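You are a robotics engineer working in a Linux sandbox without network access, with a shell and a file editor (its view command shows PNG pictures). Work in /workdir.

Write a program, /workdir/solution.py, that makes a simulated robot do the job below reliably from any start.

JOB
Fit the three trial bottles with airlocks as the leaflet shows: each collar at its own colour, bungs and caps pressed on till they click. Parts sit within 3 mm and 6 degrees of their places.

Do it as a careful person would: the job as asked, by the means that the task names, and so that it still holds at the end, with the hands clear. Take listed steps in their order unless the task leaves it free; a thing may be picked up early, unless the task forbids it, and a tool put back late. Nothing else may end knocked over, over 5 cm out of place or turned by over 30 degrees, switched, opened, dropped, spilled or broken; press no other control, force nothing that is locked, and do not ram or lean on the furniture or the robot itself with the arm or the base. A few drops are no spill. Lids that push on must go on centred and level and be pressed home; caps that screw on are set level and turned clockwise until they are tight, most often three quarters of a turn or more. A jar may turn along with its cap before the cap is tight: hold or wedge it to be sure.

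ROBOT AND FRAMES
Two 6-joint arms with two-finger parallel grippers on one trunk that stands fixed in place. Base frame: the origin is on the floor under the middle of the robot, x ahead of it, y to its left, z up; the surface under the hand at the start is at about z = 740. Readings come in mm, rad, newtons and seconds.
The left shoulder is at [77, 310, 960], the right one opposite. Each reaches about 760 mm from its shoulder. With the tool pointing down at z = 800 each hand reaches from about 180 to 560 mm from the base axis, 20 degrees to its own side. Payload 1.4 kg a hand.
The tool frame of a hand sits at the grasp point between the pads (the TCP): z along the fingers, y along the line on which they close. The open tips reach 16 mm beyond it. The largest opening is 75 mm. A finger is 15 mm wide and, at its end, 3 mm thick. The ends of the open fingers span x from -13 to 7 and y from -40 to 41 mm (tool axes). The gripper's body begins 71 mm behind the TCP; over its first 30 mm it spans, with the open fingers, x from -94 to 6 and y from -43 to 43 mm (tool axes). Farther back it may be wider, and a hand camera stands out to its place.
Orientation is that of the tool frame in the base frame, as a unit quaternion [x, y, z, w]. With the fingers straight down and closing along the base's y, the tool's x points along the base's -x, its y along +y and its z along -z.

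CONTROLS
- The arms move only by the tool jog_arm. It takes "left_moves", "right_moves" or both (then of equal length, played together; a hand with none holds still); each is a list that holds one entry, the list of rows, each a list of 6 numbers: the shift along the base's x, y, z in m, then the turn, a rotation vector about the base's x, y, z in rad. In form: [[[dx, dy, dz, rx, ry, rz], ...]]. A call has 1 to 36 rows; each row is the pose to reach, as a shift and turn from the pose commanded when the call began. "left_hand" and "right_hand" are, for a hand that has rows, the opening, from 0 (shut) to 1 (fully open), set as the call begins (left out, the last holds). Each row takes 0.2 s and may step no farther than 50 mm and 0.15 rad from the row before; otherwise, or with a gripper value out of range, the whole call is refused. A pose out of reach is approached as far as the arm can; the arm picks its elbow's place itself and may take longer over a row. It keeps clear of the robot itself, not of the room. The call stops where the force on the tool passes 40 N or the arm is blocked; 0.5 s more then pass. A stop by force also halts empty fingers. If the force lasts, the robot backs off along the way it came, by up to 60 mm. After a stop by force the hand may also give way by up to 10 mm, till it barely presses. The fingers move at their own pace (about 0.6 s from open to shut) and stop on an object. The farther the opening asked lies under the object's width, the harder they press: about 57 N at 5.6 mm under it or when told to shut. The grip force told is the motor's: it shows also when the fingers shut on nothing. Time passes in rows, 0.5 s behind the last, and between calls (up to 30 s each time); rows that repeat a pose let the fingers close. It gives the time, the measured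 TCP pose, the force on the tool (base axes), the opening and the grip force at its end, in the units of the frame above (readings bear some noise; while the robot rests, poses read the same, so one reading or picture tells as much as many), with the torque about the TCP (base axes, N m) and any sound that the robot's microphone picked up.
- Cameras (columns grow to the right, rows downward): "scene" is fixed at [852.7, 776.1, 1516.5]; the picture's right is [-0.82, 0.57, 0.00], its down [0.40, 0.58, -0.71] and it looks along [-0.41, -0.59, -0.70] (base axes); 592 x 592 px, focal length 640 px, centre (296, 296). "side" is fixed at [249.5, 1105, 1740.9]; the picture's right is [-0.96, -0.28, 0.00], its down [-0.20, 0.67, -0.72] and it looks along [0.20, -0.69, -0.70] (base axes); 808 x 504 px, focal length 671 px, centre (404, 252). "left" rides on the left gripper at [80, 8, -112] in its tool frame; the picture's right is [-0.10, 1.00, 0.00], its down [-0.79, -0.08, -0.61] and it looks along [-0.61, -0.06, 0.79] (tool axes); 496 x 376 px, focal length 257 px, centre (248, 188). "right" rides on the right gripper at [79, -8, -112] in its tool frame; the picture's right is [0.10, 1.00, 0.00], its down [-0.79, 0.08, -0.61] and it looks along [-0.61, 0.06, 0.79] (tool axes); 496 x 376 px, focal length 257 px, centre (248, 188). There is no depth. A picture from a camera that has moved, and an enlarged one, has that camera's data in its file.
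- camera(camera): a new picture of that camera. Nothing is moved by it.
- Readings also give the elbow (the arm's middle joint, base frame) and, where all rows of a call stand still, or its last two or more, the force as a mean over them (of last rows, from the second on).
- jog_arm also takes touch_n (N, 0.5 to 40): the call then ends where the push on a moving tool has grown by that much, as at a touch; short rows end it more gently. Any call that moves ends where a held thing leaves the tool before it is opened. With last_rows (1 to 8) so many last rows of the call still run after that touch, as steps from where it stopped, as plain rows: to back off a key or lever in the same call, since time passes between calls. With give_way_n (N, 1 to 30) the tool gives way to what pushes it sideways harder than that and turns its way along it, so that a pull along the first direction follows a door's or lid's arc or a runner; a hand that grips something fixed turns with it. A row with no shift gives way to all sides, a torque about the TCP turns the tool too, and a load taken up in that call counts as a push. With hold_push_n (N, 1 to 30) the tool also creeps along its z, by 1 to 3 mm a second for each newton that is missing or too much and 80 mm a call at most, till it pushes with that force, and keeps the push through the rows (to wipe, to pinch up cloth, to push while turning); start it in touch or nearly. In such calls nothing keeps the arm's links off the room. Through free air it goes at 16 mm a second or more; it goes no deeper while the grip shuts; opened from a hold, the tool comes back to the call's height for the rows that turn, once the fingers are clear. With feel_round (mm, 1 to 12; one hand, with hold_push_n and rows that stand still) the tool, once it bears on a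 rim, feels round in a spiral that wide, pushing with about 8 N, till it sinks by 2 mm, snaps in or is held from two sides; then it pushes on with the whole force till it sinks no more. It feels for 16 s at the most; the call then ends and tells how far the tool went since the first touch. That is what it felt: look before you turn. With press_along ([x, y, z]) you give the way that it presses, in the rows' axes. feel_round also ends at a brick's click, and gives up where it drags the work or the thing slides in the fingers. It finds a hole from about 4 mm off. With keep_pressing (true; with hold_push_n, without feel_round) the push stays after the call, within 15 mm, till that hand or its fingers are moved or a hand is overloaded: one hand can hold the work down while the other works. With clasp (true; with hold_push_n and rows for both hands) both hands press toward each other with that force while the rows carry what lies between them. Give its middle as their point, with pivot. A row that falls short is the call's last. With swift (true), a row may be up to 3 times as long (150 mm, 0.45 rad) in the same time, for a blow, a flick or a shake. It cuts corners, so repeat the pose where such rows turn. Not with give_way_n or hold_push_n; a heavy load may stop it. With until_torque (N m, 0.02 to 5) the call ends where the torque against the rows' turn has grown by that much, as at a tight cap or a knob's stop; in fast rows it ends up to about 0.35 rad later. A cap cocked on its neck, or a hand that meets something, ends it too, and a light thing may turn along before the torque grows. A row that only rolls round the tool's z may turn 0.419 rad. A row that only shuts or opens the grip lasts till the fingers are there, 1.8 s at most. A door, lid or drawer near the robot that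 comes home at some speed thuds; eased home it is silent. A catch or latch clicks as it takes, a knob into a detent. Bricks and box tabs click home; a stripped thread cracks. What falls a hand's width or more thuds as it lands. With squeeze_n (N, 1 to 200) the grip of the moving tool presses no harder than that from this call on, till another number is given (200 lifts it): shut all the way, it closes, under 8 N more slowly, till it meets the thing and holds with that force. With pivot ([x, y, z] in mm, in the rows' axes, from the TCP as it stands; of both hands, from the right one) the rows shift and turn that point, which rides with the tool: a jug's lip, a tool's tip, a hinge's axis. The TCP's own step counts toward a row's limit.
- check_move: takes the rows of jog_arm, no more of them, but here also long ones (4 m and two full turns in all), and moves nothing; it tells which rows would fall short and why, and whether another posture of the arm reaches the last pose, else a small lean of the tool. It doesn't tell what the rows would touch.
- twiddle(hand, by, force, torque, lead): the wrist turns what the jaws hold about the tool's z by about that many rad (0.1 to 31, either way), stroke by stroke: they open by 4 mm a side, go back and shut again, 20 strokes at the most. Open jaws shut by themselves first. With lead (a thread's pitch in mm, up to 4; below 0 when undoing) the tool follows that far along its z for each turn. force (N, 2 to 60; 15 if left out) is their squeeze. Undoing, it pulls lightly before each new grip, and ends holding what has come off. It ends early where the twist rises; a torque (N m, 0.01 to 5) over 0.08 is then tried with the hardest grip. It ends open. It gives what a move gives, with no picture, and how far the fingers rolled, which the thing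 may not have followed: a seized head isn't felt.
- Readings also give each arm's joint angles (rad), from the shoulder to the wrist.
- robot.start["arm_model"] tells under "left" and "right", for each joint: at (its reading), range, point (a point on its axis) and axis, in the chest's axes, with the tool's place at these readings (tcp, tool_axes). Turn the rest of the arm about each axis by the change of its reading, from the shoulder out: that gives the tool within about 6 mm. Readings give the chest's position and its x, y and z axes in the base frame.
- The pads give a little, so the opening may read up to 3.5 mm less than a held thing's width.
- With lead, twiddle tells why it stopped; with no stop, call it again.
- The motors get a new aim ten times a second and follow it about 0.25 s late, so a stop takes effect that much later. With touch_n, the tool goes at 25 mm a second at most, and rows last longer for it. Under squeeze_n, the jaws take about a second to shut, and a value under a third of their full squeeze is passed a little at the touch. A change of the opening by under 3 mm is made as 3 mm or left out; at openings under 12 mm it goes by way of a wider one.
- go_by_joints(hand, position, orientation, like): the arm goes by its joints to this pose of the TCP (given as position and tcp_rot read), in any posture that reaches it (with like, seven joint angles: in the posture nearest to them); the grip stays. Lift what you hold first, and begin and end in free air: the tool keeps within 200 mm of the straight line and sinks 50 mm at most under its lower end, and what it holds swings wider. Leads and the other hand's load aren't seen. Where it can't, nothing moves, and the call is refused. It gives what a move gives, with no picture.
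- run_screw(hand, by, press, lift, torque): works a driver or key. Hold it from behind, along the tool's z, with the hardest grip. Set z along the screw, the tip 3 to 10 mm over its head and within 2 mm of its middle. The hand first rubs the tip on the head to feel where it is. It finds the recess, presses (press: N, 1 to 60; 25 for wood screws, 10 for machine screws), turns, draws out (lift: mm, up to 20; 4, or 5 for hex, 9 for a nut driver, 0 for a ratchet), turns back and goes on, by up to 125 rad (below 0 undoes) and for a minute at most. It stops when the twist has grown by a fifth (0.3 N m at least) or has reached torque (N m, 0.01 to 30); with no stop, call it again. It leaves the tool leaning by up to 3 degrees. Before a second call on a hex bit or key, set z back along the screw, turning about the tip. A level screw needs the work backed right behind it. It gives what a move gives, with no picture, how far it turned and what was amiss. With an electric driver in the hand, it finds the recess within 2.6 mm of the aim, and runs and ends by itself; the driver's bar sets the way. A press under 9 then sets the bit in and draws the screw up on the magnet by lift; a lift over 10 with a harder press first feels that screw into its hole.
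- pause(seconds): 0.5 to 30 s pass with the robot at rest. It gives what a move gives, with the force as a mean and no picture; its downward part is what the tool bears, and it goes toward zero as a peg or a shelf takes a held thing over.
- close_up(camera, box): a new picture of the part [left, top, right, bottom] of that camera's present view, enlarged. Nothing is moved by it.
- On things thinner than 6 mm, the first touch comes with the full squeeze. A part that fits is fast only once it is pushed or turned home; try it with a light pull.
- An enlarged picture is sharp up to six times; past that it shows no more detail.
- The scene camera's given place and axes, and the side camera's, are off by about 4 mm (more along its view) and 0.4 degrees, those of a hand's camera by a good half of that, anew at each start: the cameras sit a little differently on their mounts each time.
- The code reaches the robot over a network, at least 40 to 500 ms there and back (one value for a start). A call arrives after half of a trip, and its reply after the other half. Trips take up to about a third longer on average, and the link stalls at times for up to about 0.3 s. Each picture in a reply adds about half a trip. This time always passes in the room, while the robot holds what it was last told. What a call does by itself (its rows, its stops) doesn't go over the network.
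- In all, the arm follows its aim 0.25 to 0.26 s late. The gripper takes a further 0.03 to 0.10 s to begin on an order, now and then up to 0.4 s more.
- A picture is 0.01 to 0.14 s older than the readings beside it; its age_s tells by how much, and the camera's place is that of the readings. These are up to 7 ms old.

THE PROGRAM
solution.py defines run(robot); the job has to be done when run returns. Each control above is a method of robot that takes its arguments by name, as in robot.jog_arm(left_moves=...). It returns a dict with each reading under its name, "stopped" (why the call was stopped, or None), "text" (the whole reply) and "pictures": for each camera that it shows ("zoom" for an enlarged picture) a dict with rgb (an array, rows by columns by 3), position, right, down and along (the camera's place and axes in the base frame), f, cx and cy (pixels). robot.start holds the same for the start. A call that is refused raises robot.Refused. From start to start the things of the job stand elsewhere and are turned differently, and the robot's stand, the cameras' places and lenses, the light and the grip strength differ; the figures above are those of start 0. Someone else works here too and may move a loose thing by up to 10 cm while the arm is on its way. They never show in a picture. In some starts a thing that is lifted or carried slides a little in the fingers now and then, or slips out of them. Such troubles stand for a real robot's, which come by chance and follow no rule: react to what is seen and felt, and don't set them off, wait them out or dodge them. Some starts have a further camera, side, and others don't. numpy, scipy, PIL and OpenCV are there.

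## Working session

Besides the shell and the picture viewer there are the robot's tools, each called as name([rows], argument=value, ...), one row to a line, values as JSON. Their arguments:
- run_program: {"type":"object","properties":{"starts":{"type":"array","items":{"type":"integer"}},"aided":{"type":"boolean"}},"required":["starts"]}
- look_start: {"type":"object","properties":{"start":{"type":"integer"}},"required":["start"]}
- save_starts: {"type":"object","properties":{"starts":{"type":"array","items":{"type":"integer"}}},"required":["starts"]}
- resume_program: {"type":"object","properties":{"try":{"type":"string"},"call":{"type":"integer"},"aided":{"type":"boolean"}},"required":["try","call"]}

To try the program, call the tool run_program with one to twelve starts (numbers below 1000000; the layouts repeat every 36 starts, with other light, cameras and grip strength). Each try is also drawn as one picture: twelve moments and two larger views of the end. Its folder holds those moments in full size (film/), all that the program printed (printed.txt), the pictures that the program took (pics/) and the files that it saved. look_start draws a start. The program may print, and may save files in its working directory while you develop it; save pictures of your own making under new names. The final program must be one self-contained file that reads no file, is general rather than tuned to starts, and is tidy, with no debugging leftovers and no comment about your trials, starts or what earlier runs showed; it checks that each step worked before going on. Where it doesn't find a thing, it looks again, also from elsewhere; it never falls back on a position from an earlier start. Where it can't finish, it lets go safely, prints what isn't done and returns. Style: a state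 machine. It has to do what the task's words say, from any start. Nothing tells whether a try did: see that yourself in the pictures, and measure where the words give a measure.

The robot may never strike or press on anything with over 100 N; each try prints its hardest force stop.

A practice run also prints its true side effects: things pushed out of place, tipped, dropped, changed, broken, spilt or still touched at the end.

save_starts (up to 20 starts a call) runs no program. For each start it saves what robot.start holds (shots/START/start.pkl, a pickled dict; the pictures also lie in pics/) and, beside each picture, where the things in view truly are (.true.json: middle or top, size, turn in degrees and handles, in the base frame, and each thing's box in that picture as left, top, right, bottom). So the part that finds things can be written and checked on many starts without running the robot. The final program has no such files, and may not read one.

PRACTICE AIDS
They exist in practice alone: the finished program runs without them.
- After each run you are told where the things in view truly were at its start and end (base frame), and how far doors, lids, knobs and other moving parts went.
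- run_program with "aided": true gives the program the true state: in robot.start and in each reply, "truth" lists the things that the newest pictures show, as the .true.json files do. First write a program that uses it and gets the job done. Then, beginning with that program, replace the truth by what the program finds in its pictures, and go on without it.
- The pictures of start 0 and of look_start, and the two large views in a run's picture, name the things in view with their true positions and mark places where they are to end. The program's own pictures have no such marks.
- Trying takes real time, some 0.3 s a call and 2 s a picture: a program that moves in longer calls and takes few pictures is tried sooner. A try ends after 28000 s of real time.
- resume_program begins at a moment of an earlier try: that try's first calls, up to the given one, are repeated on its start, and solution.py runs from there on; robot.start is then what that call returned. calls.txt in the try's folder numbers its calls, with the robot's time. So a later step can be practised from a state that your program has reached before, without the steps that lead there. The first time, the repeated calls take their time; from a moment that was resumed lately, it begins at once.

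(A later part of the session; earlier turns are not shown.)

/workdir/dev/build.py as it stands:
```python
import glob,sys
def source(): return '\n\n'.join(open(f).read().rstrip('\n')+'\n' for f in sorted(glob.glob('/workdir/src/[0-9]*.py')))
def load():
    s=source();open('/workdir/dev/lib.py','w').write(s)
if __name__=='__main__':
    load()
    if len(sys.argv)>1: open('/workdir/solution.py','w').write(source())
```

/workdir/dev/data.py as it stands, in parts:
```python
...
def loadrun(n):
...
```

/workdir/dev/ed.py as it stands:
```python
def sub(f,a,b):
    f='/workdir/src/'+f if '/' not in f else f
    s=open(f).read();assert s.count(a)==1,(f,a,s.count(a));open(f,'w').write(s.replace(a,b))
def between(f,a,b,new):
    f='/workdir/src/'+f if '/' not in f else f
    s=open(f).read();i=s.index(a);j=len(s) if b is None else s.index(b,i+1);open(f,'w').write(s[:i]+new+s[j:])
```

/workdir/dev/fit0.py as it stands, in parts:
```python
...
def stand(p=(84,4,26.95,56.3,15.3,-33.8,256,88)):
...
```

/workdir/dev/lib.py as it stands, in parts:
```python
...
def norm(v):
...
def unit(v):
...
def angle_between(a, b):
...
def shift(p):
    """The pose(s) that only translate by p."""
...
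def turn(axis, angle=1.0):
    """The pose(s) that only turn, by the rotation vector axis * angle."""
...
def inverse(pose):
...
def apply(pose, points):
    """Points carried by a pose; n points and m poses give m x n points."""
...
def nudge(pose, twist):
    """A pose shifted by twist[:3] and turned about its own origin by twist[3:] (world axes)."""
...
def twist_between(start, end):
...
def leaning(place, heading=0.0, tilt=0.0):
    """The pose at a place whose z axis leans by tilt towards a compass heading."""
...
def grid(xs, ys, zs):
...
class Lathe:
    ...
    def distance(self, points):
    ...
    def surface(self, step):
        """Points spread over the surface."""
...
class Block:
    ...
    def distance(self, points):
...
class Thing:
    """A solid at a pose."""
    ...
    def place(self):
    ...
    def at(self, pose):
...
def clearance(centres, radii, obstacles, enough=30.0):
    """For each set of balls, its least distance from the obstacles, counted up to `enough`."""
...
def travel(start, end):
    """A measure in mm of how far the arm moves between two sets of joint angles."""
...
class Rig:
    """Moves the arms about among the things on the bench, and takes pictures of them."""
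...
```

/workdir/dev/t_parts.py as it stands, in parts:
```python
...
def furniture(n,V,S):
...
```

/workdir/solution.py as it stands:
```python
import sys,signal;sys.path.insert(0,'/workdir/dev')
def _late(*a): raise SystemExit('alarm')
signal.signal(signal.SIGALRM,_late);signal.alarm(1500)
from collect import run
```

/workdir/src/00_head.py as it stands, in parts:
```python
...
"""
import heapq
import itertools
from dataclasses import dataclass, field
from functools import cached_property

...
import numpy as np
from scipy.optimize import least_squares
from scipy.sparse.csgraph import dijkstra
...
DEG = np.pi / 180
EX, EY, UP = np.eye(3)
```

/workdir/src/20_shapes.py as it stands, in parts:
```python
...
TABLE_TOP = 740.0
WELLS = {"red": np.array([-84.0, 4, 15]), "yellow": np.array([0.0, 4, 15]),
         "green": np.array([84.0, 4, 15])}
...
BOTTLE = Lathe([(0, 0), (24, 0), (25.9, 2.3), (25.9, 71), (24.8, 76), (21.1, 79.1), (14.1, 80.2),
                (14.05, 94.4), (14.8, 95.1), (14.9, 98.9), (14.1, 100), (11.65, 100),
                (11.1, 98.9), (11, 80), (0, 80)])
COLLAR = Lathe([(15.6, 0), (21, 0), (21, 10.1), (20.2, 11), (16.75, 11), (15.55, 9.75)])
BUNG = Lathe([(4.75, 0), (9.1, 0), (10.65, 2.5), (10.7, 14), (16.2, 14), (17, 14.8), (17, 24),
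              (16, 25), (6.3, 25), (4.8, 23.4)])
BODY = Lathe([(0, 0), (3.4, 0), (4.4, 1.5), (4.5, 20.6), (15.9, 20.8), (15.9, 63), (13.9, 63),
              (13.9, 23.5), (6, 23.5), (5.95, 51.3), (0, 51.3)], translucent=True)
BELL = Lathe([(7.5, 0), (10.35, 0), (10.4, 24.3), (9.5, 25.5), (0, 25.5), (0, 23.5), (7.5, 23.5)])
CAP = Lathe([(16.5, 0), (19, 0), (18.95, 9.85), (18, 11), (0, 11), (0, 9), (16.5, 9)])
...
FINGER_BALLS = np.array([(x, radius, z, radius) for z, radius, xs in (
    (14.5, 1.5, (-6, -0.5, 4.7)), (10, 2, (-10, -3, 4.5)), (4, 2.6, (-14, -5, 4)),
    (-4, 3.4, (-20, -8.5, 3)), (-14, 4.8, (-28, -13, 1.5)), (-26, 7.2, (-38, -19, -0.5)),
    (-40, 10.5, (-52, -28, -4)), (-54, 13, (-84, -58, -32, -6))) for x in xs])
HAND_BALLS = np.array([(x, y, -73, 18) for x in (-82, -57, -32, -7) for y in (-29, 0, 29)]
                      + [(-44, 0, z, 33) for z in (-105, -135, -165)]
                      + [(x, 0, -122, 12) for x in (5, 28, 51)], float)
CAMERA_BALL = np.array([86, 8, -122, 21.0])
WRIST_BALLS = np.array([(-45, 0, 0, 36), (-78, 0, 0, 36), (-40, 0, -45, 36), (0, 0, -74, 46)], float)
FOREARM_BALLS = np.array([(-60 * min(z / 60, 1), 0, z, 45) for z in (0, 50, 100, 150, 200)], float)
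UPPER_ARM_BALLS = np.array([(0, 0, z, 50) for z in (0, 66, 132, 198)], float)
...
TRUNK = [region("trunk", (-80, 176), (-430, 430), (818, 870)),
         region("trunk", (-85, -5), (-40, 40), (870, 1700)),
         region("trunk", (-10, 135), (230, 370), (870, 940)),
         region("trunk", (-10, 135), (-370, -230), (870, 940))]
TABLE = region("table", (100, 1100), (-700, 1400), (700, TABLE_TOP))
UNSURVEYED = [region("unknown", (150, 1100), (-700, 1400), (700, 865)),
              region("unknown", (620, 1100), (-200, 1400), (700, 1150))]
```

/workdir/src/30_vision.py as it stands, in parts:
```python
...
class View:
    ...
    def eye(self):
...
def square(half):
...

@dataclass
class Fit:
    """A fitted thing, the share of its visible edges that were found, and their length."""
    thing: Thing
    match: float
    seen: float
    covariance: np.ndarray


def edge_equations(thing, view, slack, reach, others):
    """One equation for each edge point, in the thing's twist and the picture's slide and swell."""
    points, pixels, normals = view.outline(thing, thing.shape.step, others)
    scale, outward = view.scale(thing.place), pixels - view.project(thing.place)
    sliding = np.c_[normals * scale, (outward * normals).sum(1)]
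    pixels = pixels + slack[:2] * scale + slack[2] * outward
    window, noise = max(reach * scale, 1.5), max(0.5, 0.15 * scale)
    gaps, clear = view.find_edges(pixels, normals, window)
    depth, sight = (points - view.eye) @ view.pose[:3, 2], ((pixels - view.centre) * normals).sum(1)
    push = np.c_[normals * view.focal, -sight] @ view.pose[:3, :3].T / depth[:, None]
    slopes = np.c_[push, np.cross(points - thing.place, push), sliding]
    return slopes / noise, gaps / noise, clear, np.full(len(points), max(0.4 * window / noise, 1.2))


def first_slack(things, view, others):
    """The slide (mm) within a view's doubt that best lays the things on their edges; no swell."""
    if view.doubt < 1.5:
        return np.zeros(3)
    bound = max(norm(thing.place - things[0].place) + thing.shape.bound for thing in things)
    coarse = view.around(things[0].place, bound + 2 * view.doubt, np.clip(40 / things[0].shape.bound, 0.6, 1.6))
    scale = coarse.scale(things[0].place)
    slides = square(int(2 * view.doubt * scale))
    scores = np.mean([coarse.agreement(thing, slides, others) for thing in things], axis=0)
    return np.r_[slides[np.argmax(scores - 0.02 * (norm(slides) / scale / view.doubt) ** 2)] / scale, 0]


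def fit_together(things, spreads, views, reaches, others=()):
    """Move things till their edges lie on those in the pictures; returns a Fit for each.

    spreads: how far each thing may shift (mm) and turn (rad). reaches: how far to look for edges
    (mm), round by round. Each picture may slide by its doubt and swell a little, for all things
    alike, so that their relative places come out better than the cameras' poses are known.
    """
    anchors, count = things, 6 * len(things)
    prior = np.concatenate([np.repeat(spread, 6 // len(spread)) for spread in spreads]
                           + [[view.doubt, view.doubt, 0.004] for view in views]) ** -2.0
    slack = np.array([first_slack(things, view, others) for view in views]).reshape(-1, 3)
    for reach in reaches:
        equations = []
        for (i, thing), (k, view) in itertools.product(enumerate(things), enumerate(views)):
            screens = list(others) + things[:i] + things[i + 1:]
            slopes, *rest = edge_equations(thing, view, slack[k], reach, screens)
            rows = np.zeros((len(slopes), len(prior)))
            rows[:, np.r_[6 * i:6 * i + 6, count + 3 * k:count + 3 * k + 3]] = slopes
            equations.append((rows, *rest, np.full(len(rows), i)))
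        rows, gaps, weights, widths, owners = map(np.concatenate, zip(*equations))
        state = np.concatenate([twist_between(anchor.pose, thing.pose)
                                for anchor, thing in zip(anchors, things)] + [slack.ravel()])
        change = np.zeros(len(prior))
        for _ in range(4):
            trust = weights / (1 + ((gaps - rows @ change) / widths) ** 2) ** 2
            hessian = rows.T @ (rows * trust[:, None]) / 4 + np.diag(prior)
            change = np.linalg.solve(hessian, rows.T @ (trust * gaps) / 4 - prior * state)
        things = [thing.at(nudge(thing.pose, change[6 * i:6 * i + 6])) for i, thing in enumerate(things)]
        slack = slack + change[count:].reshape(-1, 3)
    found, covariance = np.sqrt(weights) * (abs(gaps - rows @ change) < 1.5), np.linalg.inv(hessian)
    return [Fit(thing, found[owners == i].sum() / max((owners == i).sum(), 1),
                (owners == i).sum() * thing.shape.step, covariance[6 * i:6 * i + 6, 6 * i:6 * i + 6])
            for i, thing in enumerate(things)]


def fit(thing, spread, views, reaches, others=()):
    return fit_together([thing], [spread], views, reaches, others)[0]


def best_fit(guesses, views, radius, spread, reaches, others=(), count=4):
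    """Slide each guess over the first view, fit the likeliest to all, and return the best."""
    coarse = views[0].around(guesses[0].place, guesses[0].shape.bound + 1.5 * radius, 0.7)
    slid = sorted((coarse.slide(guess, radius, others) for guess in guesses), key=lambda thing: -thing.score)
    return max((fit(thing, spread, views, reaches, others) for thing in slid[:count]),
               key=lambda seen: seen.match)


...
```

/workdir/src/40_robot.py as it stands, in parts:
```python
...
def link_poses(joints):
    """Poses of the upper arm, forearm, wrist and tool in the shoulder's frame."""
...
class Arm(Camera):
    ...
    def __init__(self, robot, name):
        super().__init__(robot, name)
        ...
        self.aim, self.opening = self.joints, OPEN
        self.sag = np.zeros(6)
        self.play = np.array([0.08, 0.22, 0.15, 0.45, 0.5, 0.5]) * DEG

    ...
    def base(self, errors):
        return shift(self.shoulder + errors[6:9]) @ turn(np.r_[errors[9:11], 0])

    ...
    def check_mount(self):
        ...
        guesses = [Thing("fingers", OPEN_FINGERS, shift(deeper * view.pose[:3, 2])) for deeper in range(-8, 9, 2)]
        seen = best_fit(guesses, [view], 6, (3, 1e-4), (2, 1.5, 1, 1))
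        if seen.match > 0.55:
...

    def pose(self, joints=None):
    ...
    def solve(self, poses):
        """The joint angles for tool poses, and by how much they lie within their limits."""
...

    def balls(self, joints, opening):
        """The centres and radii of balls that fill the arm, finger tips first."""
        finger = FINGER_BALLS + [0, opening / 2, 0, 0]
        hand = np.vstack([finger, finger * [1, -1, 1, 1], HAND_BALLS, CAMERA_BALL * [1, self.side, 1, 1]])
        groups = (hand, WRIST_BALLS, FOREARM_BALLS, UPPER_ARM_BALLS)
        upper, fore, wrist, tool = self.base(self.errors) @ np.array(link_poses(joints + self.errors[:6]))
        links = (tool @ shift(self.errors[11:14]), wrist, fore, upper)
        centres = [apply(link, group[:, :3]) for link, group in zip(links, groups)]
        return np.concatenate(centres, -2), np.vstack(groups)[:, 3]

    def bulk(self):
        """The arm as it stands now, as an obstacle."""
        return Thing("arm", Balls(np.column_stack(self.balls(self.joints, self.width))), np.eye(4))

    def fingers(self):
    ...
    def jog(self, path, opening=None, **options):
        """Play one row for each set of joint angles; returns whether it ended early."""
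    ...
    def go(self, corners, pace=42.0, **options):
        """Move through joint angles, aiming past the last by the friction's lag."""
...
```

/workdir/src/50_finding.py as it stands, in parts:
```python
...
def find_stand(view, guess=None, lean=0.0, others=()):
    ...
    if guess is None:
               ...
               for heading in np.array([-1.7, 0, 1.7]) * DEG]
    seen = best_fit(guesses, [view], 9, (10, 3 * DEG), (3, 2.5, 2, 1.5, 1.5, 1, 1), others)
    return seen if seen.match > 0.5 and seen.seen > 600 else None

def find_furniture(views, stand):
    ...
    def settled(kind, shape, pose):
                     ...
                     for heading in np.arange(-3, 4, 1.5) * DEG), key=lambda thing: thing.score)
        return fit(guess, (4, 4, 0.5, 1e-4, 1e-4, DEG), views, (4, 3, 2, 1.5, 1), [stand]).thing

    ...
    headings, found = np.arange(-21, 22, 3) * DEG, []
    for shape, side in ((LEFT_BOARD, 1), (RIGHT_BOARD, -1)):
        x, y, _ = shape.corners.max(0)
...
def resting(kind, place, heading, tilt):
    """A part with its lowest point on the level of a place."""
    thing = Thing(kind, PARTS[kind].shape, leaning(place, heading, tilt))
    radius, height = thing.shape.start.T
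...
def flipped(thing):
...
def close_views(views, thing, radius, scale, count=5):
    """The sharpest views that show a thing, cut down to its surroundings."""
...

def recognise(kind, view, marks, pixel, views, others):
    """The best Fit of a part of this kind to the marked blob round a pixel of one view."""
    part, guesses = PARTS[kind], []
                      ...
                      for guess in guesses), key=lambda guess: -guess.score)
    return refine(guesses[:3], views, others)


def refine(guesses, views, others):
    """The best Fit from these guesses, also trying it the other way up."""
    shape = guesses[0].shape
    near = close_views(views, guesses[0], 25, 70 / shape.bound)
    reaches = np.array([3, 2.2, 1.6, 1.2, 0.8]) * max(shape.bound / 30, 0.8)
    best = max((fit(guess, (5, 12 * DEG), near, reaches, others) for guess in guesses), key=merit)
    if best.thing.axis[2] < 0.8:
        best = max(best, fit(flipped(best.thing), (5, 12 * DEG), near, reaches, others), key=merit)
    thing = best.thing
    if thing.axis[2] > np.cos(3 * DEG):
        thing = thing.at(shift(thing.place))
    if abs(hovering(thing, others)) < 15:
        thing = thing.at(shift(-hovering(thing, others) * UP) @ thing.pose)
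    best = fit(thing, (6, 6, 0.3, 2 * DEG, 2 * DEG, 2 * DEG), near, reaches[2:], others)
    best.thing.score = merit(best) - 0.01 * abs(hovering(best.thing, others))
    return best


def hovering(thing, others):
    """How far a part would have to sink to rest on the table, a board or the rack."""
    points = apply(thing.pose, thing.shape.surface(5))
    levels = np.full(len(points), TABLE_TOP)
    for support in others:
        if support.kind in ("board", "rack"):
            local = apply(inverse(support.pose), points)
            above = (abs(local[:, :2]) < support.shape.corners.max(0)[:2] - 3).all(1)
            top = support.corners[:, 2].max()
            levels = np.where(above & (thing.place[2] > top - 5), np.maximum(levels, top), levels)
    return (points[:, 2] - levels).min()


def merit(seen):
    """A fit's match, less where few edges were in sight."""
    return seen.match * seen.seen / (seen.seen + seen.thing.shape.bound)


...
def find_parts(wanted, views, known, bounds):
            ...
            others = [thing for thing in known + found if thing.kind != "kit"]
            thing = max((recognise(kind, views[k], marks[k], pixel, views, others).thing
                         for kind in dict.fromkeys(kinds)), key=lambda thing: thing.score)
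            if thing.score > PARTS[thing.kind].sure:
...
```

```bash
cd /workdir/dev; python3 - <<'E'
from ed import *
# ---- priors as matrices
sub('30_vision.py','''def first_slack(''','''def leeway(shifts, turns, frame=np.eye(4)):
    """A prior on a twist: how far a thing may shift and turn, along and about a frame's axes."""
    axes = frame[:3, :3]
    return block_diag(*(axes / np.square(spread) @ axes.T for spread in (shifts, turns)))


def first_slack(''')
sub('00_head.py','from scipy.optimize','from scipy.linalg import block_diag\nfrom scipy.optimize')
sub('00_head.py','import heapq\n','')
between('30_vision.py','def fit_together(','    slack = np.array([first','''def fit_together(things, leeways, views, reaches, others=()):
    """Move things till their edges lie on those in the pictures; returns a Fit for each.

    reaches: how far to look for edges (mm), round by round. Each picture may slide by its doubt
    and swell a little, for all things alike, so that their relative places come out better than
    the cameras' poses are known.
    """
    anchors, count = things, 6 * len(things)
    prior = block_diag(*leeways, *(np.diag(np.array([view.doubt, view.doubt, 0.004]) ** -2) for view in views))
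''')
sub('30_vision.py','/ 4 + np.diag(prior)','/ 4 + prior')
sub('30_vision.py','prior * state','prior @ state')
sub('30_vision.py','''def fit(thing, spread, views, reaches, others=()):
    return fit_together([thing], [spread],''','''def fit(thing, prior, views, reaches, others=()):
    return fit_together([thing], [prior],''')
sub('30_vision.py','radius, spread, reaches, others=(), count=4','radius, prior, reaches, others=(), count=4')
sub('30_vision.py','fit(thing, spread, views','fit(thing, prior, views')
sub('30_vision.py','''        rows, gaps, weights, widths, owners''','''        rows, gaps, weights, widths, owners''')
sub('40_robot.py','(3, 1e-4)','leeway(3, 1e-4)')
sub('50_finding.py','(10, 3 * DEG)','leeway(10, 3 * DEG)')
sub('50_finding.py','(4, 4, 0.5, 1e-4, 1e-4, DEG)','leeway((4, 4, 0.5), (1e-4, 1e-4, DEG))')
between('50_finding.py','def refine(','def merit','''def refine(guesses, views, others):
    """The best Fit of a part from these guesses, also trying it the other way up."""
    bound, prior = guesses[0].shape.bound, leeway(5, 12 * DEG)
    near = close_views(views, guesses[0], 25, 70 / bound)
    if not near:
        return Fit(guesses[0], 0, 0, None)
    reaches = np.array([3, 2.2, 1.6, 1.2, 0.8]) * max(bound / 30, 0.8)
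    best = max((fit(guess, prior, near, reaches, others) for guess in guesses), key=merit)
    if best.thing.axis[2] < 0.8 and guesses[0].shape is not COLLAR:
        best = max(best, fit(flipped(best.thing), prior, near, reaches, others), key=merit)
    return best


def grounded(thing, others):
    """A part stood straight if it nearly is, and let down on what lies just beneath it."""
    if thing.axis[2] > np.cos(3 * DEG):
        thing = thing.at(shift(thing.place))
    gap = hovering(thing, others)
    return thing.at(shift(-gap * UP) @ thing.pose) if abs(gap) < 15 else thing


def hovering(thing, others):
    """How far a part would have to sink to rest on the table, a board or the rack."""
    points, gaps = apply(thing.pose, thing.shape.surface(5)), []
    for border in (-7, -2, 4):
        levels = np.full(len(points), TABLE_TOP)
        for support in (other for other in others if other.kind in ("board", "rack")):
            local, top = apply(inverse(support.pose), points), support.corners[:, 2].max()
            above = (abs(local[:, :2]) < support.shape.corners.max(0)[:2] + border).all(1)
            levels = np.where(above & (thing.place[2] > top - 5), np.maximum(levels, top), levels)
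        gaps.append((points[:, 2] - levels).min())
    return min(gaps, key=abs)


''')
sub('50_finding.py','''    return refine(guesses[:3], views, others)
''','''    seen = refine(guesses[:3], views, others)
    if seen.seen:
        near = close_views(views, seen.thing, 25, 70 / bound)
        seen = fit(grounded(seen.thing, others), leeway((6, 6, 0.3), 2 * DEG), near, (2, 1.5, 1), others)
    seen.thing.score = merit(seen) - 0.01 * min(abs(hovering(seen.thing, others)), 12)
    return seen.thing
''')
sub('50_finding.py','"""The best Fit of a part of this kind to the marked','"""The part of this kind that best fits the marked')
sub('50_finding.py','views, others).thing\n','views, others)\n')
between('20_shapes.py','@dataclass\nclass Part','LEFT_BOARD,','''@dataclass
class Part:
    """A kind of part: how it looks and lies, where it is gripped, and how it is fitted."""
    shape: Lathe
    colour: str
    area: float          # of its colour in a picture, in square mm
    tilts: tuple         # at which it may be found, in degrees
    sure: float          # the edge match from which on it counts as seen
    bands: tuple         # to grip: (radius, from height, to height, heights of the grip, depths)
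    base: str            # the part that it is fitted to
    rise: float          # of its middle over that part's
    depth: float         # from first entering to its seat
    rests: tuple = (0,)  # tilts at which it can be put down
    drop: float = 0.0    # the way that it falls into its seat
    clicks: bool = False


FLAT = ((4, 7), (7, 10, 12, 13.5, 15))
PARTS = {
    "bottle": Part(BOTTLE, "amber", 2500, (0, 72, 92), 0.4,
                   ((25.9, 3, 71, (20, 38, 50, 62), (0,)), (14.9, 94, 100, (95,), (4, 9))),
                   "stand", 25.5, 24.5, rests=(0, 90)),
    **{f"{colour} collar": Part(COLLAR, colour, 600, (0, 25), 0.45, ((21, 0, 10.5, *FLAT),), "bottle", 35.5, 20)
       for colour in WELLS},
    "bung": Part(BUNG, "white", 300, (0, 62, 90, 180), 0.42, ((17, 14.5, 24.5, (19.5,), (3, 7, 10, 13)),),
                 "bottle", 48.5, 14, rests=(0, 62, 90), clicks=True),
    "body": Part(BODY, "clear", 1100, (0, 65, 90, 180), 0.28, ((15.9, 21, 63, (30, 42, 53), (3, 9)),),
                 "bung", 23.3, 20.7, rests=(90,)),
    "bell": Part(BELL, "white", 300, (0, 90, 180), 0.42, ((10.4, 0, 24.5, (8, 14, 21), (7, 11, 13.5)),),
                 "body", 9.0, 35.2, rests=(0, 90), drop=20),
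    "cap": Part(CAP, "blue", 1000, (0, 25, 180), 0.45, ((19, 0, 10.5, *FLAT),),
                "body", 28, 9, rests=(0, 90), clicks=True)}
LEAFLET_STEPS = [[(f"{colour} collar" if name == "collar" else name, colour) for colour in WELLS]
                 for name in ("bottle", "collar", "bung", "body", "bell", "cap")]

''')
sub('40_robot.py','self.shoulder + errors[6:9])','self.shoulder + errors[6:9] + self.trim)')
sub('40_robot.py','self.sag = np.zeros(6)\n        self.play','self.sag, self.trim = np.zeros(6), np.zeros(3)\n        self.play')
open('/workdir/src/40_robot.py','a').write('''
    def glide(self, pose, pace=14.0, **options):
        """Move the tool straight to a pose; returns whether it got there."""
        start = self.pose()
        twist = twist_between(start, pose)
        shares = np.linspace(0, 1, int(norm(twist[:3]) / 25) + 2)[1:]
        joints, room = self.solve(np.array([nudge(start, share * twist) for share in shares]))
        return room.min() > -0.02 and self.go(joints, pace, **options)

    def grip(self, opening, squeeze=200):
        self.jog([self.aim], opening, squeeze_n=squeeze)
''')
E
cat > ../src/55_bench.py <<'E'
class Bench:
    """What is known of the things on the table."""

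    def __init__(self):
        self.trunk, self.furniture, self.stand = TRUNK, UNSURVEYED, None
        self.loose, self.fitted = [], {}

    def things(self):
        if self.furniture is UNSURVEYED:
            return UNSURVEYED
        return self.furniture + [self.stand] + list(self.fitted.values()) + self.loose

    def obstacles(self):
        return self.trunk + [TABLE] + self.things()

    def seat(self, kind, colour):
        """The pose in which a part belongs on the bottle of this colour."""
        if kind == "stand":
            return self.stand.pose @ shift(WELLS[colour])
        return self.seat(PARTS[kind].base, colour) @ shift(PARTS[kind].rise * UP)

    def base(self, kind, colour):
        return self.stand if kind == "bottle" else self.fitted[PARTS[kind].base, colour]

    def mark_fitted(self, kind, colour):
        self.fitted[kind, colour] = Thing(kind, PARTS[kind].shape, self.seat(kind, colour))

    def unfitted(self):
        return [job for step in LEAFLET_STEPS for job in step if job not in self.fitted]

    def due(self):
        """What is left of the first leaflet step that isn't finished."""
        step = next((step for step in LEAFLET_STEPS if not set(step) <= set(self.fitted)), [])
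        return [job for job in step if job not in self.fitted]

    def bounds(self):
        """The corners of the area where parts may lie."""
        front = self.furniture[5].place - [170, 0, 0]
        return np.array([front[0], front[1] - 1000]), np.array([front[0] + 560, front[1] + 90])

    def free_spots(self, without, count=9):
        """Level places with room round them, spread over the boards and the table between."""
        boards = self.furniture[:2]
        corners = np.vstack([board.corners for board in boards])
        outline = cv2.convexHull(np.float32(corners[:, :2]))
        spots = grid(*(np.arange(corners[:, k].min(), corners[:, k].max(), 15) for k in (0, 1)), [TABLE_TOP])
        spots = spots[[cv2.pointPolygonTest(outline, tuple(spot[:2]), True) > 25 for spot in spots]]
        inside = np.max([(board.shape.corners.max(0) - abs(apply(inverse(board.pose), spots)))[:, :2].min(1)
                         for board in boards], axis=0)
        spots[:, 2] += 10 * (inside > 0)
        others = [thing for thing in self.things() if thing.kind != "board" and thing is not without]
        room = np.minimum(abs(inside) + 8, clearance((spots + 10 * UP)[:, None], 0, others, 70.0))
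        chosen = []
        while len(chosen) < count and room.max() > without.shape.radius + 12:
            chosen.append(spots[room.argmax()])
            room[norm(spots - chosen[-1]) < 65] = 0
        return chosen
E
cat > ../src/65_grasping.py <<'E'
SPINS = turn(UP, np.arange(24) * np.pi / 12)
GRIP_SLANTS = np.array([0, 12, 24, 36, 45, 54, 65, 78, 90, 105, 120, 135, 150]) * DEG
FINGER_ROOM, RELEASE_ROOM, LIFT, HOVER, REGRIP_COST = 5.5, 4.0, 45.0, 16.0, 9.0
SUPPORTS = ("table", "board")


@dataclass
class Grips:
    """Ways to hold a part: the tool's poses in its frame, the widths gripped, how far the tool
    has to back off to be well clear of it, and a cost for holding it poorly."""
    tools: np.ndarray
    widths: np.ndarray
    backs: np.ndarray
    costs: np.ndarray

    def __getitem__(self, index):
        return Grips(self.tools[index], self.widths[index], self.backs[index], self.costs[index])


def backing(shape, tool):
    return 50 - apply(inverse(tool), shape.corners)[:, 2].min()


@cache
def grips_for(kind):
    """Pinches across a part's axis, from along that axis to well past square to it."""
    part, found = PARTS[kind], []
    slants, middle = np.r_[GRIP_SLANTS, -GRIP_SLANTS[1:]], part.shape.height / 2
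    for radius, low, high, heights, depths in part.bands:
        axis = (np.arange(low, high, 0.5)[:, None] - middle) * UP
        fingers = FINGER_BALLS + [0, radius, 0, 0]
        balls = np.vstack([fingers, HAND_BALLS + [0, 0, 0, 8], CAMERA_BALL + [0, 0, 0, 8]])
        for slant, height, depth in itertools.product(slants, heights, depths):
            tool = shift((height - middle) * UP) @ turn(EY, np.pi + slant) @ shift(-depth * UP)
            x, _, z = apply(inverse(tool), axis).T
            contact = 0.5 * ((z < 15.7) & (z > -12) & (x < 5) & (x > 0.83 * z - 19)).sum()
            if contact >= 3.5 and (part.shape.distance(apply(tool, balls[:, :3])) - balls[:, 3]).min() > -0.6:
                cost = 7 * max(1 - contact / 10, 0) + 0.1 * max(depth - 9, 0) + abs(height - middle) / 30
                found.append((tool, 2 * radius, backing(part.shape, tool), cost))
    return Grips(*map(np.array, zip(*found)))


@dataclass
class Reach:
    """For each grip, the cost of the best tool pose at some site, and that pose."""
    costs: np.ndarray
    tools: np.ndarray


def reach(arm, site, grips, obstacles, room, lift, bases=(), near=None):
    """How well an arm can hold a part at a site, back off from it, and lift it from there.

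    The fingers stand `room` off the part. They may come close to the supports and the bases.
    `near` is a posture to keep to.
    """
    tools = site @ SPINS @ grips.tools[:, None]
    tilts = np.arccos(np.clip(-tools[..., 2, 2], -1, 1))
    costs = np.full(tilts.shape, np.inf)
    rows, columns = np.nonzero(tilts < 100 * DEG)
    rows, columns = (index[arm.solve(tools[rows, columns])[1] > 0.02] for index in (rows, columns))
    poses, backs = tools[rows, columns], grips.backs[rows, None] * UP
    joints, limits = arm.solve(np.array([poses, poses @ shift(-0.3 * backs), poses @ shift(-backs),
                                         shift(lift * UP) @ poses]))
    limits = limits.min(0)
    rows, columns, joints, limits = rows[limits > 0.02], columns[limits > 0.02], joints[:, limits > 0.02], limits[limits > 0.02]
    if len(rows):
        centres, radii = arm.balls(joints, grips.widths[rows] + 2 * room)
        centres, radii = centres[:, :, :-len(UPPER_ARM_BALLS)], radii[:-len(UPPER_ARM_BALLS)]
        radii = radii + np.clip(0.35 * (radii - 2), 0, 7)
        close = [thing for thing in obstacles if thing.kind in SUPPORTS or thing in bases]
        loose = [thing for thing in obstacles if thing.kind in PARTS and thing not in close]
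        fixed = [thing for thing in obstacles if thing not in close + loose]
        ground = clearance(centres[0], radii, close, 3.0)
        loose, fixed = (clearance(centres, radii, things, 9.0).min(0) for things in (loose, fixed))
        cost = (2 * (tilts[rows, columns] / (45 * DEG)) ** 2 + 4 * np.maximum(1 - limits / 0.2, 0) ** 2
                + 0.5 * (3 - ground) + 10 * (1 - loose / 9) ** 2 + 12 * (1 - fixed / 9) ** 2
                + abs(joints[0, :, 5]) * 0.3 + (0 if near is None else travel(near, joints[2]) / 60))
        costs[rows, columns] = np.where((ground > 0.7) & (fixed > 0.5) & (loose > -8), cost, np.inf)
    best = np.arange(len(costs)), costs.argmin(1)
    return Reach(costs[best], tools[best])


def reach_seat(arm, bench, job, grips):
    """How well an arm can fit a part with each grip, and watch it go in."""
    part, base = PARTS[job[0]], bench.base(*job)
    site = bench.seat(*job) @ shift(part.drop * UP)
    beneath = [thing for (_, colour), thing in bench.fitted.items() if colour == job[1]]
    obstacles = [thing for thing in bench.obstacles() if not (part.drop and thing is base)]
    found = reach(arm, site, grips, obstacles, RELEASE_ROOM, part.depth - part.drop + HOVER + 15, beneath + [base])
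    slants = np.arccos(np.clip(-grips.tools[:, 2, 2], -1, 1))
    hidden = unit(apply(grips.tools, arm.mount[:3, 3]))[:, 2] > np.cos(21 * DEG)
    found.costs += 4 * hidden + (3 if part.clicks else 0.5) * (slants / (45 * DEG)) ** 2
    if part.drop:
        tips = apply(grips.tools, [(-7, 0, 16), (6.5, 0, 16), (-22, 0, -2), (6.5, 0, -12)])[..., 2].min(1)
        found.costs[tips + part.shape.height / 2 < part.depth - part.drop + 1] = np.inf
    return found


def rest_sites(bench, thing):
    """Poses in which a part could be put down to be gripped anew, with a cost for each."""
    others = [other for other in bench.things() if other is not thing and other.kind != "board"]
    for spot, tilt in itertools.product(bench.free_spots(thing), PARTS[thing.kind].rests):
        for heading in np.arange(8 if tilt else 1) * np.pi / 4:
            there = resting(thing.kind, spot, heading, tilt * DEG)
            gap = clearance(there.corners, 0, others, 20.0)
            if gap > 9:
                yield there.pose, (20 - gap) / 4 + 3 * (tilt > 0) + 10 * (tilt > 0 and thing.kind == "cap")


@dataclass
class Route:
    """The first leg of a part's way: who takes it how, and to which seat or else which rest."""
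    cost: float
    thing: Thing
    arm: Arm
    width: float
    back: float
    tool: np.ndarray
    job: tuple = None
    rest: np.ndarray = None


class Router:
    """Finds the cheapest way to a seat for parts of one kind, by way of rests if that pays."""

    def __init__(self, arms, bench, kind):
        self.arms, self.bench, self.grips = arms, bench, grips_for(kind)
        self.jobs = [job for job in bench.due() if job[0] == kind]
        self.seats = np.array([[reach_seat(arm, bench, job, self.grips).costs for arm in arms]
                               for job in self.jobs])
        self.rests = None

    def survey_rests(self, thing):
        """The rests, and the cost of going on by each of them for each arm and grip."""
        obstacles = [other for other in self.bench.obstacles() if other is not thing]
        sites = list(rest_sites(self.bench, thing))
        there = np.array([[reach(arm, site, self.grips, obstacles, FINGER_ROOM, LIFT).costs for arm in self.arms]
                          for site, _ in sites]).reshape(-1, *self.seats.shape[1:])
        onward, extras = self.seats.min(0), REGRIP_COST + np.array([cost for _, cost in sites])
        for _ in range(2):
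            remaining = (there + self.grips.costs + onward).min((1, 2), initial=np.inf)
            by_rest = 0.5 * there + (extras + remaining)[:, None, None]
            onward = np.minimum(onward, by_rest.min(0, initial=np.inf))
        self.rests = [site for site, _ in sites], by_rest

    def route(self, thing, keep=None):
        """The cheapest Route for a loose part; `keep` is an arm that already looks at it."""
        obstacles = [other for other in self.bench.obstacles() if other is not thing]
        tilt = angle_between(thing.axis, UP)
        site = leaning(thing.place, np.arctan2(thing.axis[1], thing.axis[0]), tilt)
        if tilt < 4 * DEG:
            site = site @ turn(UP, -np.arctan2(thing.axis[1], thing.axis[0]))
        picks = [reach(arm, site, self.grips, obstacles, FINGER_ROOM, LIFT, near=arm.joints if arm is keep else None)
                 for arm in self.arms]
        costs = np.array([pick.costs + 5 * (keep not in (None, arm)) for pick, arm in zip(picks, self.arms)])
        costs = costs + self.grips.costs
        totals = costs + self.seats
        if totals.min() > costs.min() + REGRIP_COST + self.seats.min() + 4:
            if self.rests is None:
                self.survey_rests(thing)
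            totals = np.concatenate([totals, costs + self.rests[1]])
        goal, hand, grip = np.unravel_index(totals.argmin(), totals.shape)
        raised = apply(shift(14 * UP) @ thing.pose, thing.shape.surface(8))
        covered = clearance(raised, 0, [other for other in self.bench.loose if other is not thing]) < -3
        route = Route(totals.min() + 30 * covered, thing, self.arms[hand], self.grips.widths[grip],
                      self.grips.backs[grip], picks[hand].tools[grip])
        if goal < len(self.jobs):
            route.job = self.jobs[goal]
        else:
            route.rest = self.rests[0][goal - len(self.jobs)]
        return route
E
python3 - <<'E'
from ed import *
sub('00_head.py','import cached_property','import cache, cached_property')
sub('00_head.py','dataclass, field','dataclass')
between('40_robot.py','    def balls(','    def bulk','''    def balls(self, joints, opening):
        """The centres and radii of balls that fill the arm, finger tips first."""
        hand = np.vstack([FINGER_BALLS, FINGER_BALLS * [1, -1, 1, 1], HAND_BALLS,
                          CAMERA_BALL * [1, self.side, 1, 1]])
        groups = (hand, WRIST_BALLS, FOREARM_BALLS, UPPER_ARM_BALLS)
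        upper, fore, wrist, tool = (self.base(self.errors) @ link for link in link_poses(joints + self.errors[:6]))
        links = (tool @ shift(self.errors[11:14]), wrist, fore, upper)
        centres = np.concatenate([apply(link, group[:, :3]) for link, group in zip(links, groups)], -2)
        outward, count = (tool[..., :3, 1] * np.asarray(opening)[..., None] / 2)[..., None, :], len(FINGER_BALLS)
        centres[..., :count, :] += outward
        centres[..., count:2 * count, :] -= outward
        return centres, np.vstack(groups)[:, 3]

''')
sub('50_finding.py','''    thing = Thing(kind, PARTS[kind].shape, leaning(place, heading, tilt))''','''    thing = Thing(kind, PARTS[kind].shape, leaning(place, heading, tilt))''')
E
python3 build.py; cat > t_route.py <<'E'
from t_parts import *
def setup(n):
    V,S,A=loadrun(n)
    class Rb: start=load(n)
    B=Bench();R=Rig(Rb,B);B.stand=S;B.furniture=furniture(n,V,S);B.loose=pickle.load(open(f'/workdir/tmp/parts{n}.pkl','rb'))
    for t in B.loose: t.shape=PARTS[t.kind].shape
    for a in R.arms: a.errors,_,a.mount=A[a.name]
    return B,R
if __name__=='__main__':
  for n in map(int,sys.argv[1:]):
    B,R=setup(n);o=[];t0=time.process_time()
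    for it in range(40):
        due=B.due()
        if not due: break
        rs=[]
        for k in dict.fromkeys(j[0] for j in due):
            ro=Router(R.arms,B,k);rs+=[ro.route(t) for t in B.loose if t.kind==k]
        r=min(rs,key=lambda r:r.cost);t=r.thing;g=inverse(t.pose)@r.tool
        o.append('%s%d %s %.0f s%.0f t%.0f>%s'%(t.kind[:4],angle_between(t.axis,UP)/DEG,r.arm.name[0],r.cost,angle_between(-g[:3,2],UP)/DEG,angle_between(-r.tool[:3,2],UP)/DEG,r.job[1][0] if r.job else 'REST%d'%round(angle_between(r.rest[:3,2],UP)/DEG)))
        B.loose.remove(t)
        if not np.isfinite(r.cost): o[-1]+=' INF%s'%t.place.round();B.mark_fitted(*[j for j in due if j[0]==t.kind][0])
        elif r.job: B.mark_fitted(*r.job)
        else: B.loose.append(t.at(r.rest))
    print(n,'%.0fs'%(time.process_time()-t0),' | '.join(o),flush=True)
E
export OMP_NUM_THREADS=1 OPENBLAS_NUM_THREADS=1; (timeout 550 python3 t_route.py 0 7 12 > ../tmp/o1 2>&1 &  timeout 550 python3 t_route.py 21 27 33 > ../tmp/o2 2>&1; wait); cat ../tmp/o1 ../tmp/o2
```

```text
0 47s bott0 l 3 s24 t24>y | bott0 l 3 s36 t36>g | bott0 l 3 s36 t36>r | red 1 l 2 s0 t1>r | yell0 l 2 s0 t1>y | gree0 l 5 s24 t24>g | bung0 l 0 s0 t0>r | bung62 l 9 s54 t9>y | bung89 l 10 s54 t35>g | body0 l 1 s24 t24>y | body0 r 5 s45 t45>r | body0 l 7 s54 t55>g | bell0 r 14 s12 t12>REST0 | bell0 l 4 s12 t12>r | bell0 r 23 s45 t46>REST0 | bell0 l 11 s12 t12>y | bell0 l inf s0 t0>g INF[ 540. -151.  762.] | cap27 l 2 s12 t18>r | cap1 l 4 s12 t12>y | cap1 l 8 s36 t35>g
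7 35s bott0 l 3 s36 t36>y | bott0 l 3 s36 t36>r | bott0 l 4 s36 t37>g | yell0 l 3 s0 t1>y | red 0 l 3 s0 t1>r | gree0 l 4 s24 t24>g | bung0 l 1 s0 t0>r | bung0 l 1 s0 t0>y | bung0 l 1 s12 t12>g | body0 r 3 s36 t37>g | body0 r 5 s45 t45>y | body0 r 7 s54 t54>r | bell0 l 4 s12 t13>r | bell1 l 15 s24 t25>REST0 | bell0 l 5 s12 t12>y | bell0 l inf s0 t1>g INF[656. -33. 753.] | cap4 l 2 s12 t8>y | cap18 r 4 s36 t17>g | cap1 l 5 s24 t23>r
12 21s bott0 l 2 s24 t25>g | bott0 l 3 s36 t37>r | bott0 l 5 s45 t45>y | yell0 l 3 s0 t1>y | red 0 l 4 s24 t23>r | gree0 l 4 s24 t23>g | bung0 l 0 s0 t1>g | bung1 l 1 s0 t1>y | bung0 l 2 s24 t24>r | body0 l 0 s12 t12>g | body0 l 3 s36 t37>r | body90 l inf s0 t90>y INF[706. -31. 756.] | bell1 l 4 s12 t13>g | bell3 l 5 s12 t14>y | bell86 l inf s0 t87>r INF[553. 102. 751.] | cap4 l 2 s0 t4>g | cap0 l 4 s12 t11>y | cap0 l 8 s36 t36>r
21 31s bott0 l 2 s24 t24>r | bott0 l 5 s45 t45>g | bott0 l 5 s45 t45>y | red 0 l 3 s0 t1>r | yell0 l 4 s24 t23>y | gree0 l 7 s36 t35>g | bung0 l 1 s12 t12>r | bung0 l 2 s12 t12>y | bung61 l 11 s65 t3>g | body1 r 2 s24 t25>r | body0 r 5 s45 t46>y | body88 l inf s0 t88>g INF[ 697. -274.  756.] | bell0 r 15 s24 t24>REST0 | bell0 l 5 s12 t12>r | bell0 l inf s0 t1>y INF[ 530. -196.  762.] | bell0 l inf s0 t1>g INF[ 652. -207.  753.] | cap30 l 2 s12 t19>r | cap0 l 5 s24 t23>y | cap0 l 7 s36 t35>g
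27 40s bott0 l 3 s36 t36>g | bott0 l 5 s45 t45>r | bott91 l 25 s120 t32>REST90 | bott89 l 9 s65 t29>y | yell23 l 1 s12 t14>y | red 1 l 4 s24 t23>r | gree0 l 7 s36 t36>g | bung0 l 0 s0 t1>g | bung0 l 1 s12 t12>y | bung0 l 2 s24 t24>r | body1 r 3 s36 t37>g | body88 l 6 s54 t34>y | body0 l 9 s54 t54>r | bell0 l 7 s0 t1>g | bell85 l 19 s45 t41>REST0 | bell0 l 5 s12 t12>y | bell90 l inf s0 t91>r INF[648. -98. 750.] | cap19 l 1 s0 t19>g | cap0 l 3 s12 t11>y | cap0 l 7 s24 t24>r
33 64s bott0 l 1 s0 t1>r | bott66 l 30 s120 t69>REST90 | bott89 l 12 s65 t25>y | bott90 l 25 s105 t21>REST90 | bott89 r 9 s45 t45>g | red 0 l 2 s0 t0>r | yell0 l 2 s0 t0>y | gree0 l 2 s0 t0>g | bung1 l 1 s0 t1>g | bung62 l 5 s36 t26>r | bung2 l 6 s24 t23>y | body0 l 0 s0 t1>g | body0 l 1 s24 t24>r | body0 r 3 s36 t36>y | bell0 l 4 s12 t13>g | bell0 l 9 s12 t12>y | bell0 r 15 s12 t11>REST0 | bell0 l 5 s0 t0>r | cap1 l 2 s0 t2>g | cap1 l 2 s0 t2>r | cap23 l 4 s36 t19>y
```

```bash
cd /workdir/dev; python3 - <<'E'
from ed import *
sub('20_shapes.py','(8, 14, 21), (7, 11, 13.5)','(8, 14, 20, 22.5), (7, 11, 13.5)')
sub('20_shapes.py','drop=20','drop=22')
sub('20_shapes.py','((15.9, 21, 63, (30, 42, 53), (3, 9)),),','((15.9, 21, 63, (26, 40, 53), (3, 10)), (4.5, 2, 20, (7,), (9, 13))),')
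sub('65_grasping.py','105, 120, 135, 150]','105, 118, 130, 140, 148]')
sub('65_grasping.py','''    return Grips(*map''','''    if 20 < part.shape.height < 66:
        for roll, depth in itertools.product((-0.5, 0.5), (6, 12)):
            tool = turn(EY, np.pi / 2) @ turn(UP, roll * np.pi) @ shift(-depth * UP)
            found.append((tool, part.shape.height, backing(part.shape, tool), 6))
    return Grips(*map''')
sub('65_grasping.py','"""Pinches across a part\'s axis, from along that axis to well past square to it."""','"""Pinches across a part\'s axis at all slants to it, and for short parts from end to end."""')
sub('65_grasping.py','''    if part.drop:
        tips = apply(grips.tools, [(-7, 0, 16), (6.5, 0, 16), (-22, 0, -2), (6.5, 0, -12)])[..., 2].min(1)
        found.costs[tips + part.shape.height / 2 < part.depth - part.drop + 1] = np.inf
''','''    found.costs[abs(grips.tools[:, 2, 1]) > 0.5] = np.inf
    if job[0] in ("body", "bell"):
        tips = apply(grips.tools, [(-7, 0, 16), (6.5, 0, 16), (-22, 0, -2), (6.5, 0, -12)])[..., 2].min(1)
        found.costs[tips + part.shape.height / 2 < part.depth - part.drop + 1] = np.inf
''')
E
python3 build.py; cat > t_inf.py <<'E'
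from t_route import *
for n,kind,p in ((12,'body',(706,-31)),(12,'bell',(553,102)),(21,'body',(697,-274)),(27,'bell',(648,-98)),(0,'bell',(540,-151)),(21,'bell',(530,-196))):
    B,R=setup(n);t=min(B.loose,key=lambda t:norm(t.place[:2]-p))
    for st in LEAFLET_STEPS:
        if st[0][0]==kind: break
        for j in st: B.mark_fitted(*j);B.loose.remove([x for x in B.loose if x.kind==j[0]][0])
    G=grips_for(kind);ro=Router(R.arms,B,kind);site=leaning(t.place,np.arctan2(t.axis[1],t.axis[0]),angle_between(t.axis,UP))
    print(n,kind,t.place,t.axis,len(G.costs),'seats',(ro.seats+G.costs).min(2).round().tolist(),[B.seat(*j)[:2,3].round().tolist() for j in ro.jobs])
    for nm,ob in (('none',[]),('table',[TABLE]),('all',[o for o in B.obstacles() if o is not t])):
        print('   ',nm,[(lambda c:(c.min().round(1),int(np.isfinite(c).sum())))(reach(a,site,G,ob,FINGER_ROOM,LIFT).costs+G.costs) for a in R.arms])
    t0=time.process_time();print('   route',ro.route(t).cost,time.process_time()-t0)
E
timeout 300 python3 t_inf.py | sed 's/np.float64//g'
```

```text
12 body [706.27 -30.85 756.06] [ 1.   -0.05 -0.  ] 192 seats [[1.0, inf], [0.0, 8.0], [0.0, 4.0]] [[588.0, 298.0], [527.0, 240.0], [466.0, 182.0]]
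    none [((3.6), 50), ((3.6), 53)]
    table [((3.6), 4), ((3.7), 4)]
    all [((inf), 0), ((inf), 0)]
   route inf 0.042570519999999945
12 bell [552.83 102.32 750.77] [-0.26  0.97  0.06] 328 seats [[3.0, inf], [3.0, 10.0], [2.0, 6.0]] [[588.0, 298.0], [527.0, 240.0], [466.0, 182.0]]
    none [((0.5), 218), ((1.7), 182)]
    table [((1.0), 56), ((8.1), 1)]
    all [((17.4), 8), ((inf), 0)]
   route 38.14045272891407 16.424021227
21 body [ 697.05 -274.08  756.1 ] [ 1.   -0.06  0.03] 192 seats [[0.0, 1.0], [1.0, 3.0], [2.0, 6.0]] [[433.0, 66.0], [508.0, 104.0], [583.0, 142.0]]
    none [((inf), 0), ((1.9), 58)]
    table [((inf), 0), ((2.0), 14)]
    all [((inf), 0), ((4.1), 4)]
   route 22.983797742790614 9.272798457
27 bell [648.21 -98.24 750.33] [ 0.99 -0.11 -0.01] 328 seats [[4.0, 8.0], [3.0, 6.0], [2.0, 4.0]] [[591.0, 177.0], [508.0, 167.0], [424.0, 158.0]]
    none [((3.3), 85), ((1.2), 104)]
    table [((inf), 0), ((1.9), 19)]
    all [((inf), 0), ((2.3), 10)]
   route 26.59443153183416 15.425167415999997
0 bell [ 539.6  -151.3   761.98] [ 0. -0.  1.] 328 seats [[2.0, 6.0], [3.0, 6.0], [4.0, 8.0]] [[459.0, 222.0], [532.0, 180.0], [605.0, 139.0]]
    none [((2.1), 64), ((0.2), 180)]
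    table [((2.1), 21), ((0.2), 107)]
    all [((11.2), 6), ((4.3), 28)]
   route 9.522884860965245 0.4364357099999978
21 bell [ 529.75 -195.5   762.39] [0.01 0.   1.  ] 328 seats [[3.0, 4.0], [3.0, 4.0], [4.0, 8.0]] [[433.0, 66.0], [508.0, 104.0], [583.0, 142.0]]
    none [((3.1), 52), ((0.2), 180)]
    table [((3.1), 10), ((0.2), 109)]
    all [((12.4), 4), ((1.9), 58)]
   route 5.127005825502026 0.24660702000000612
```

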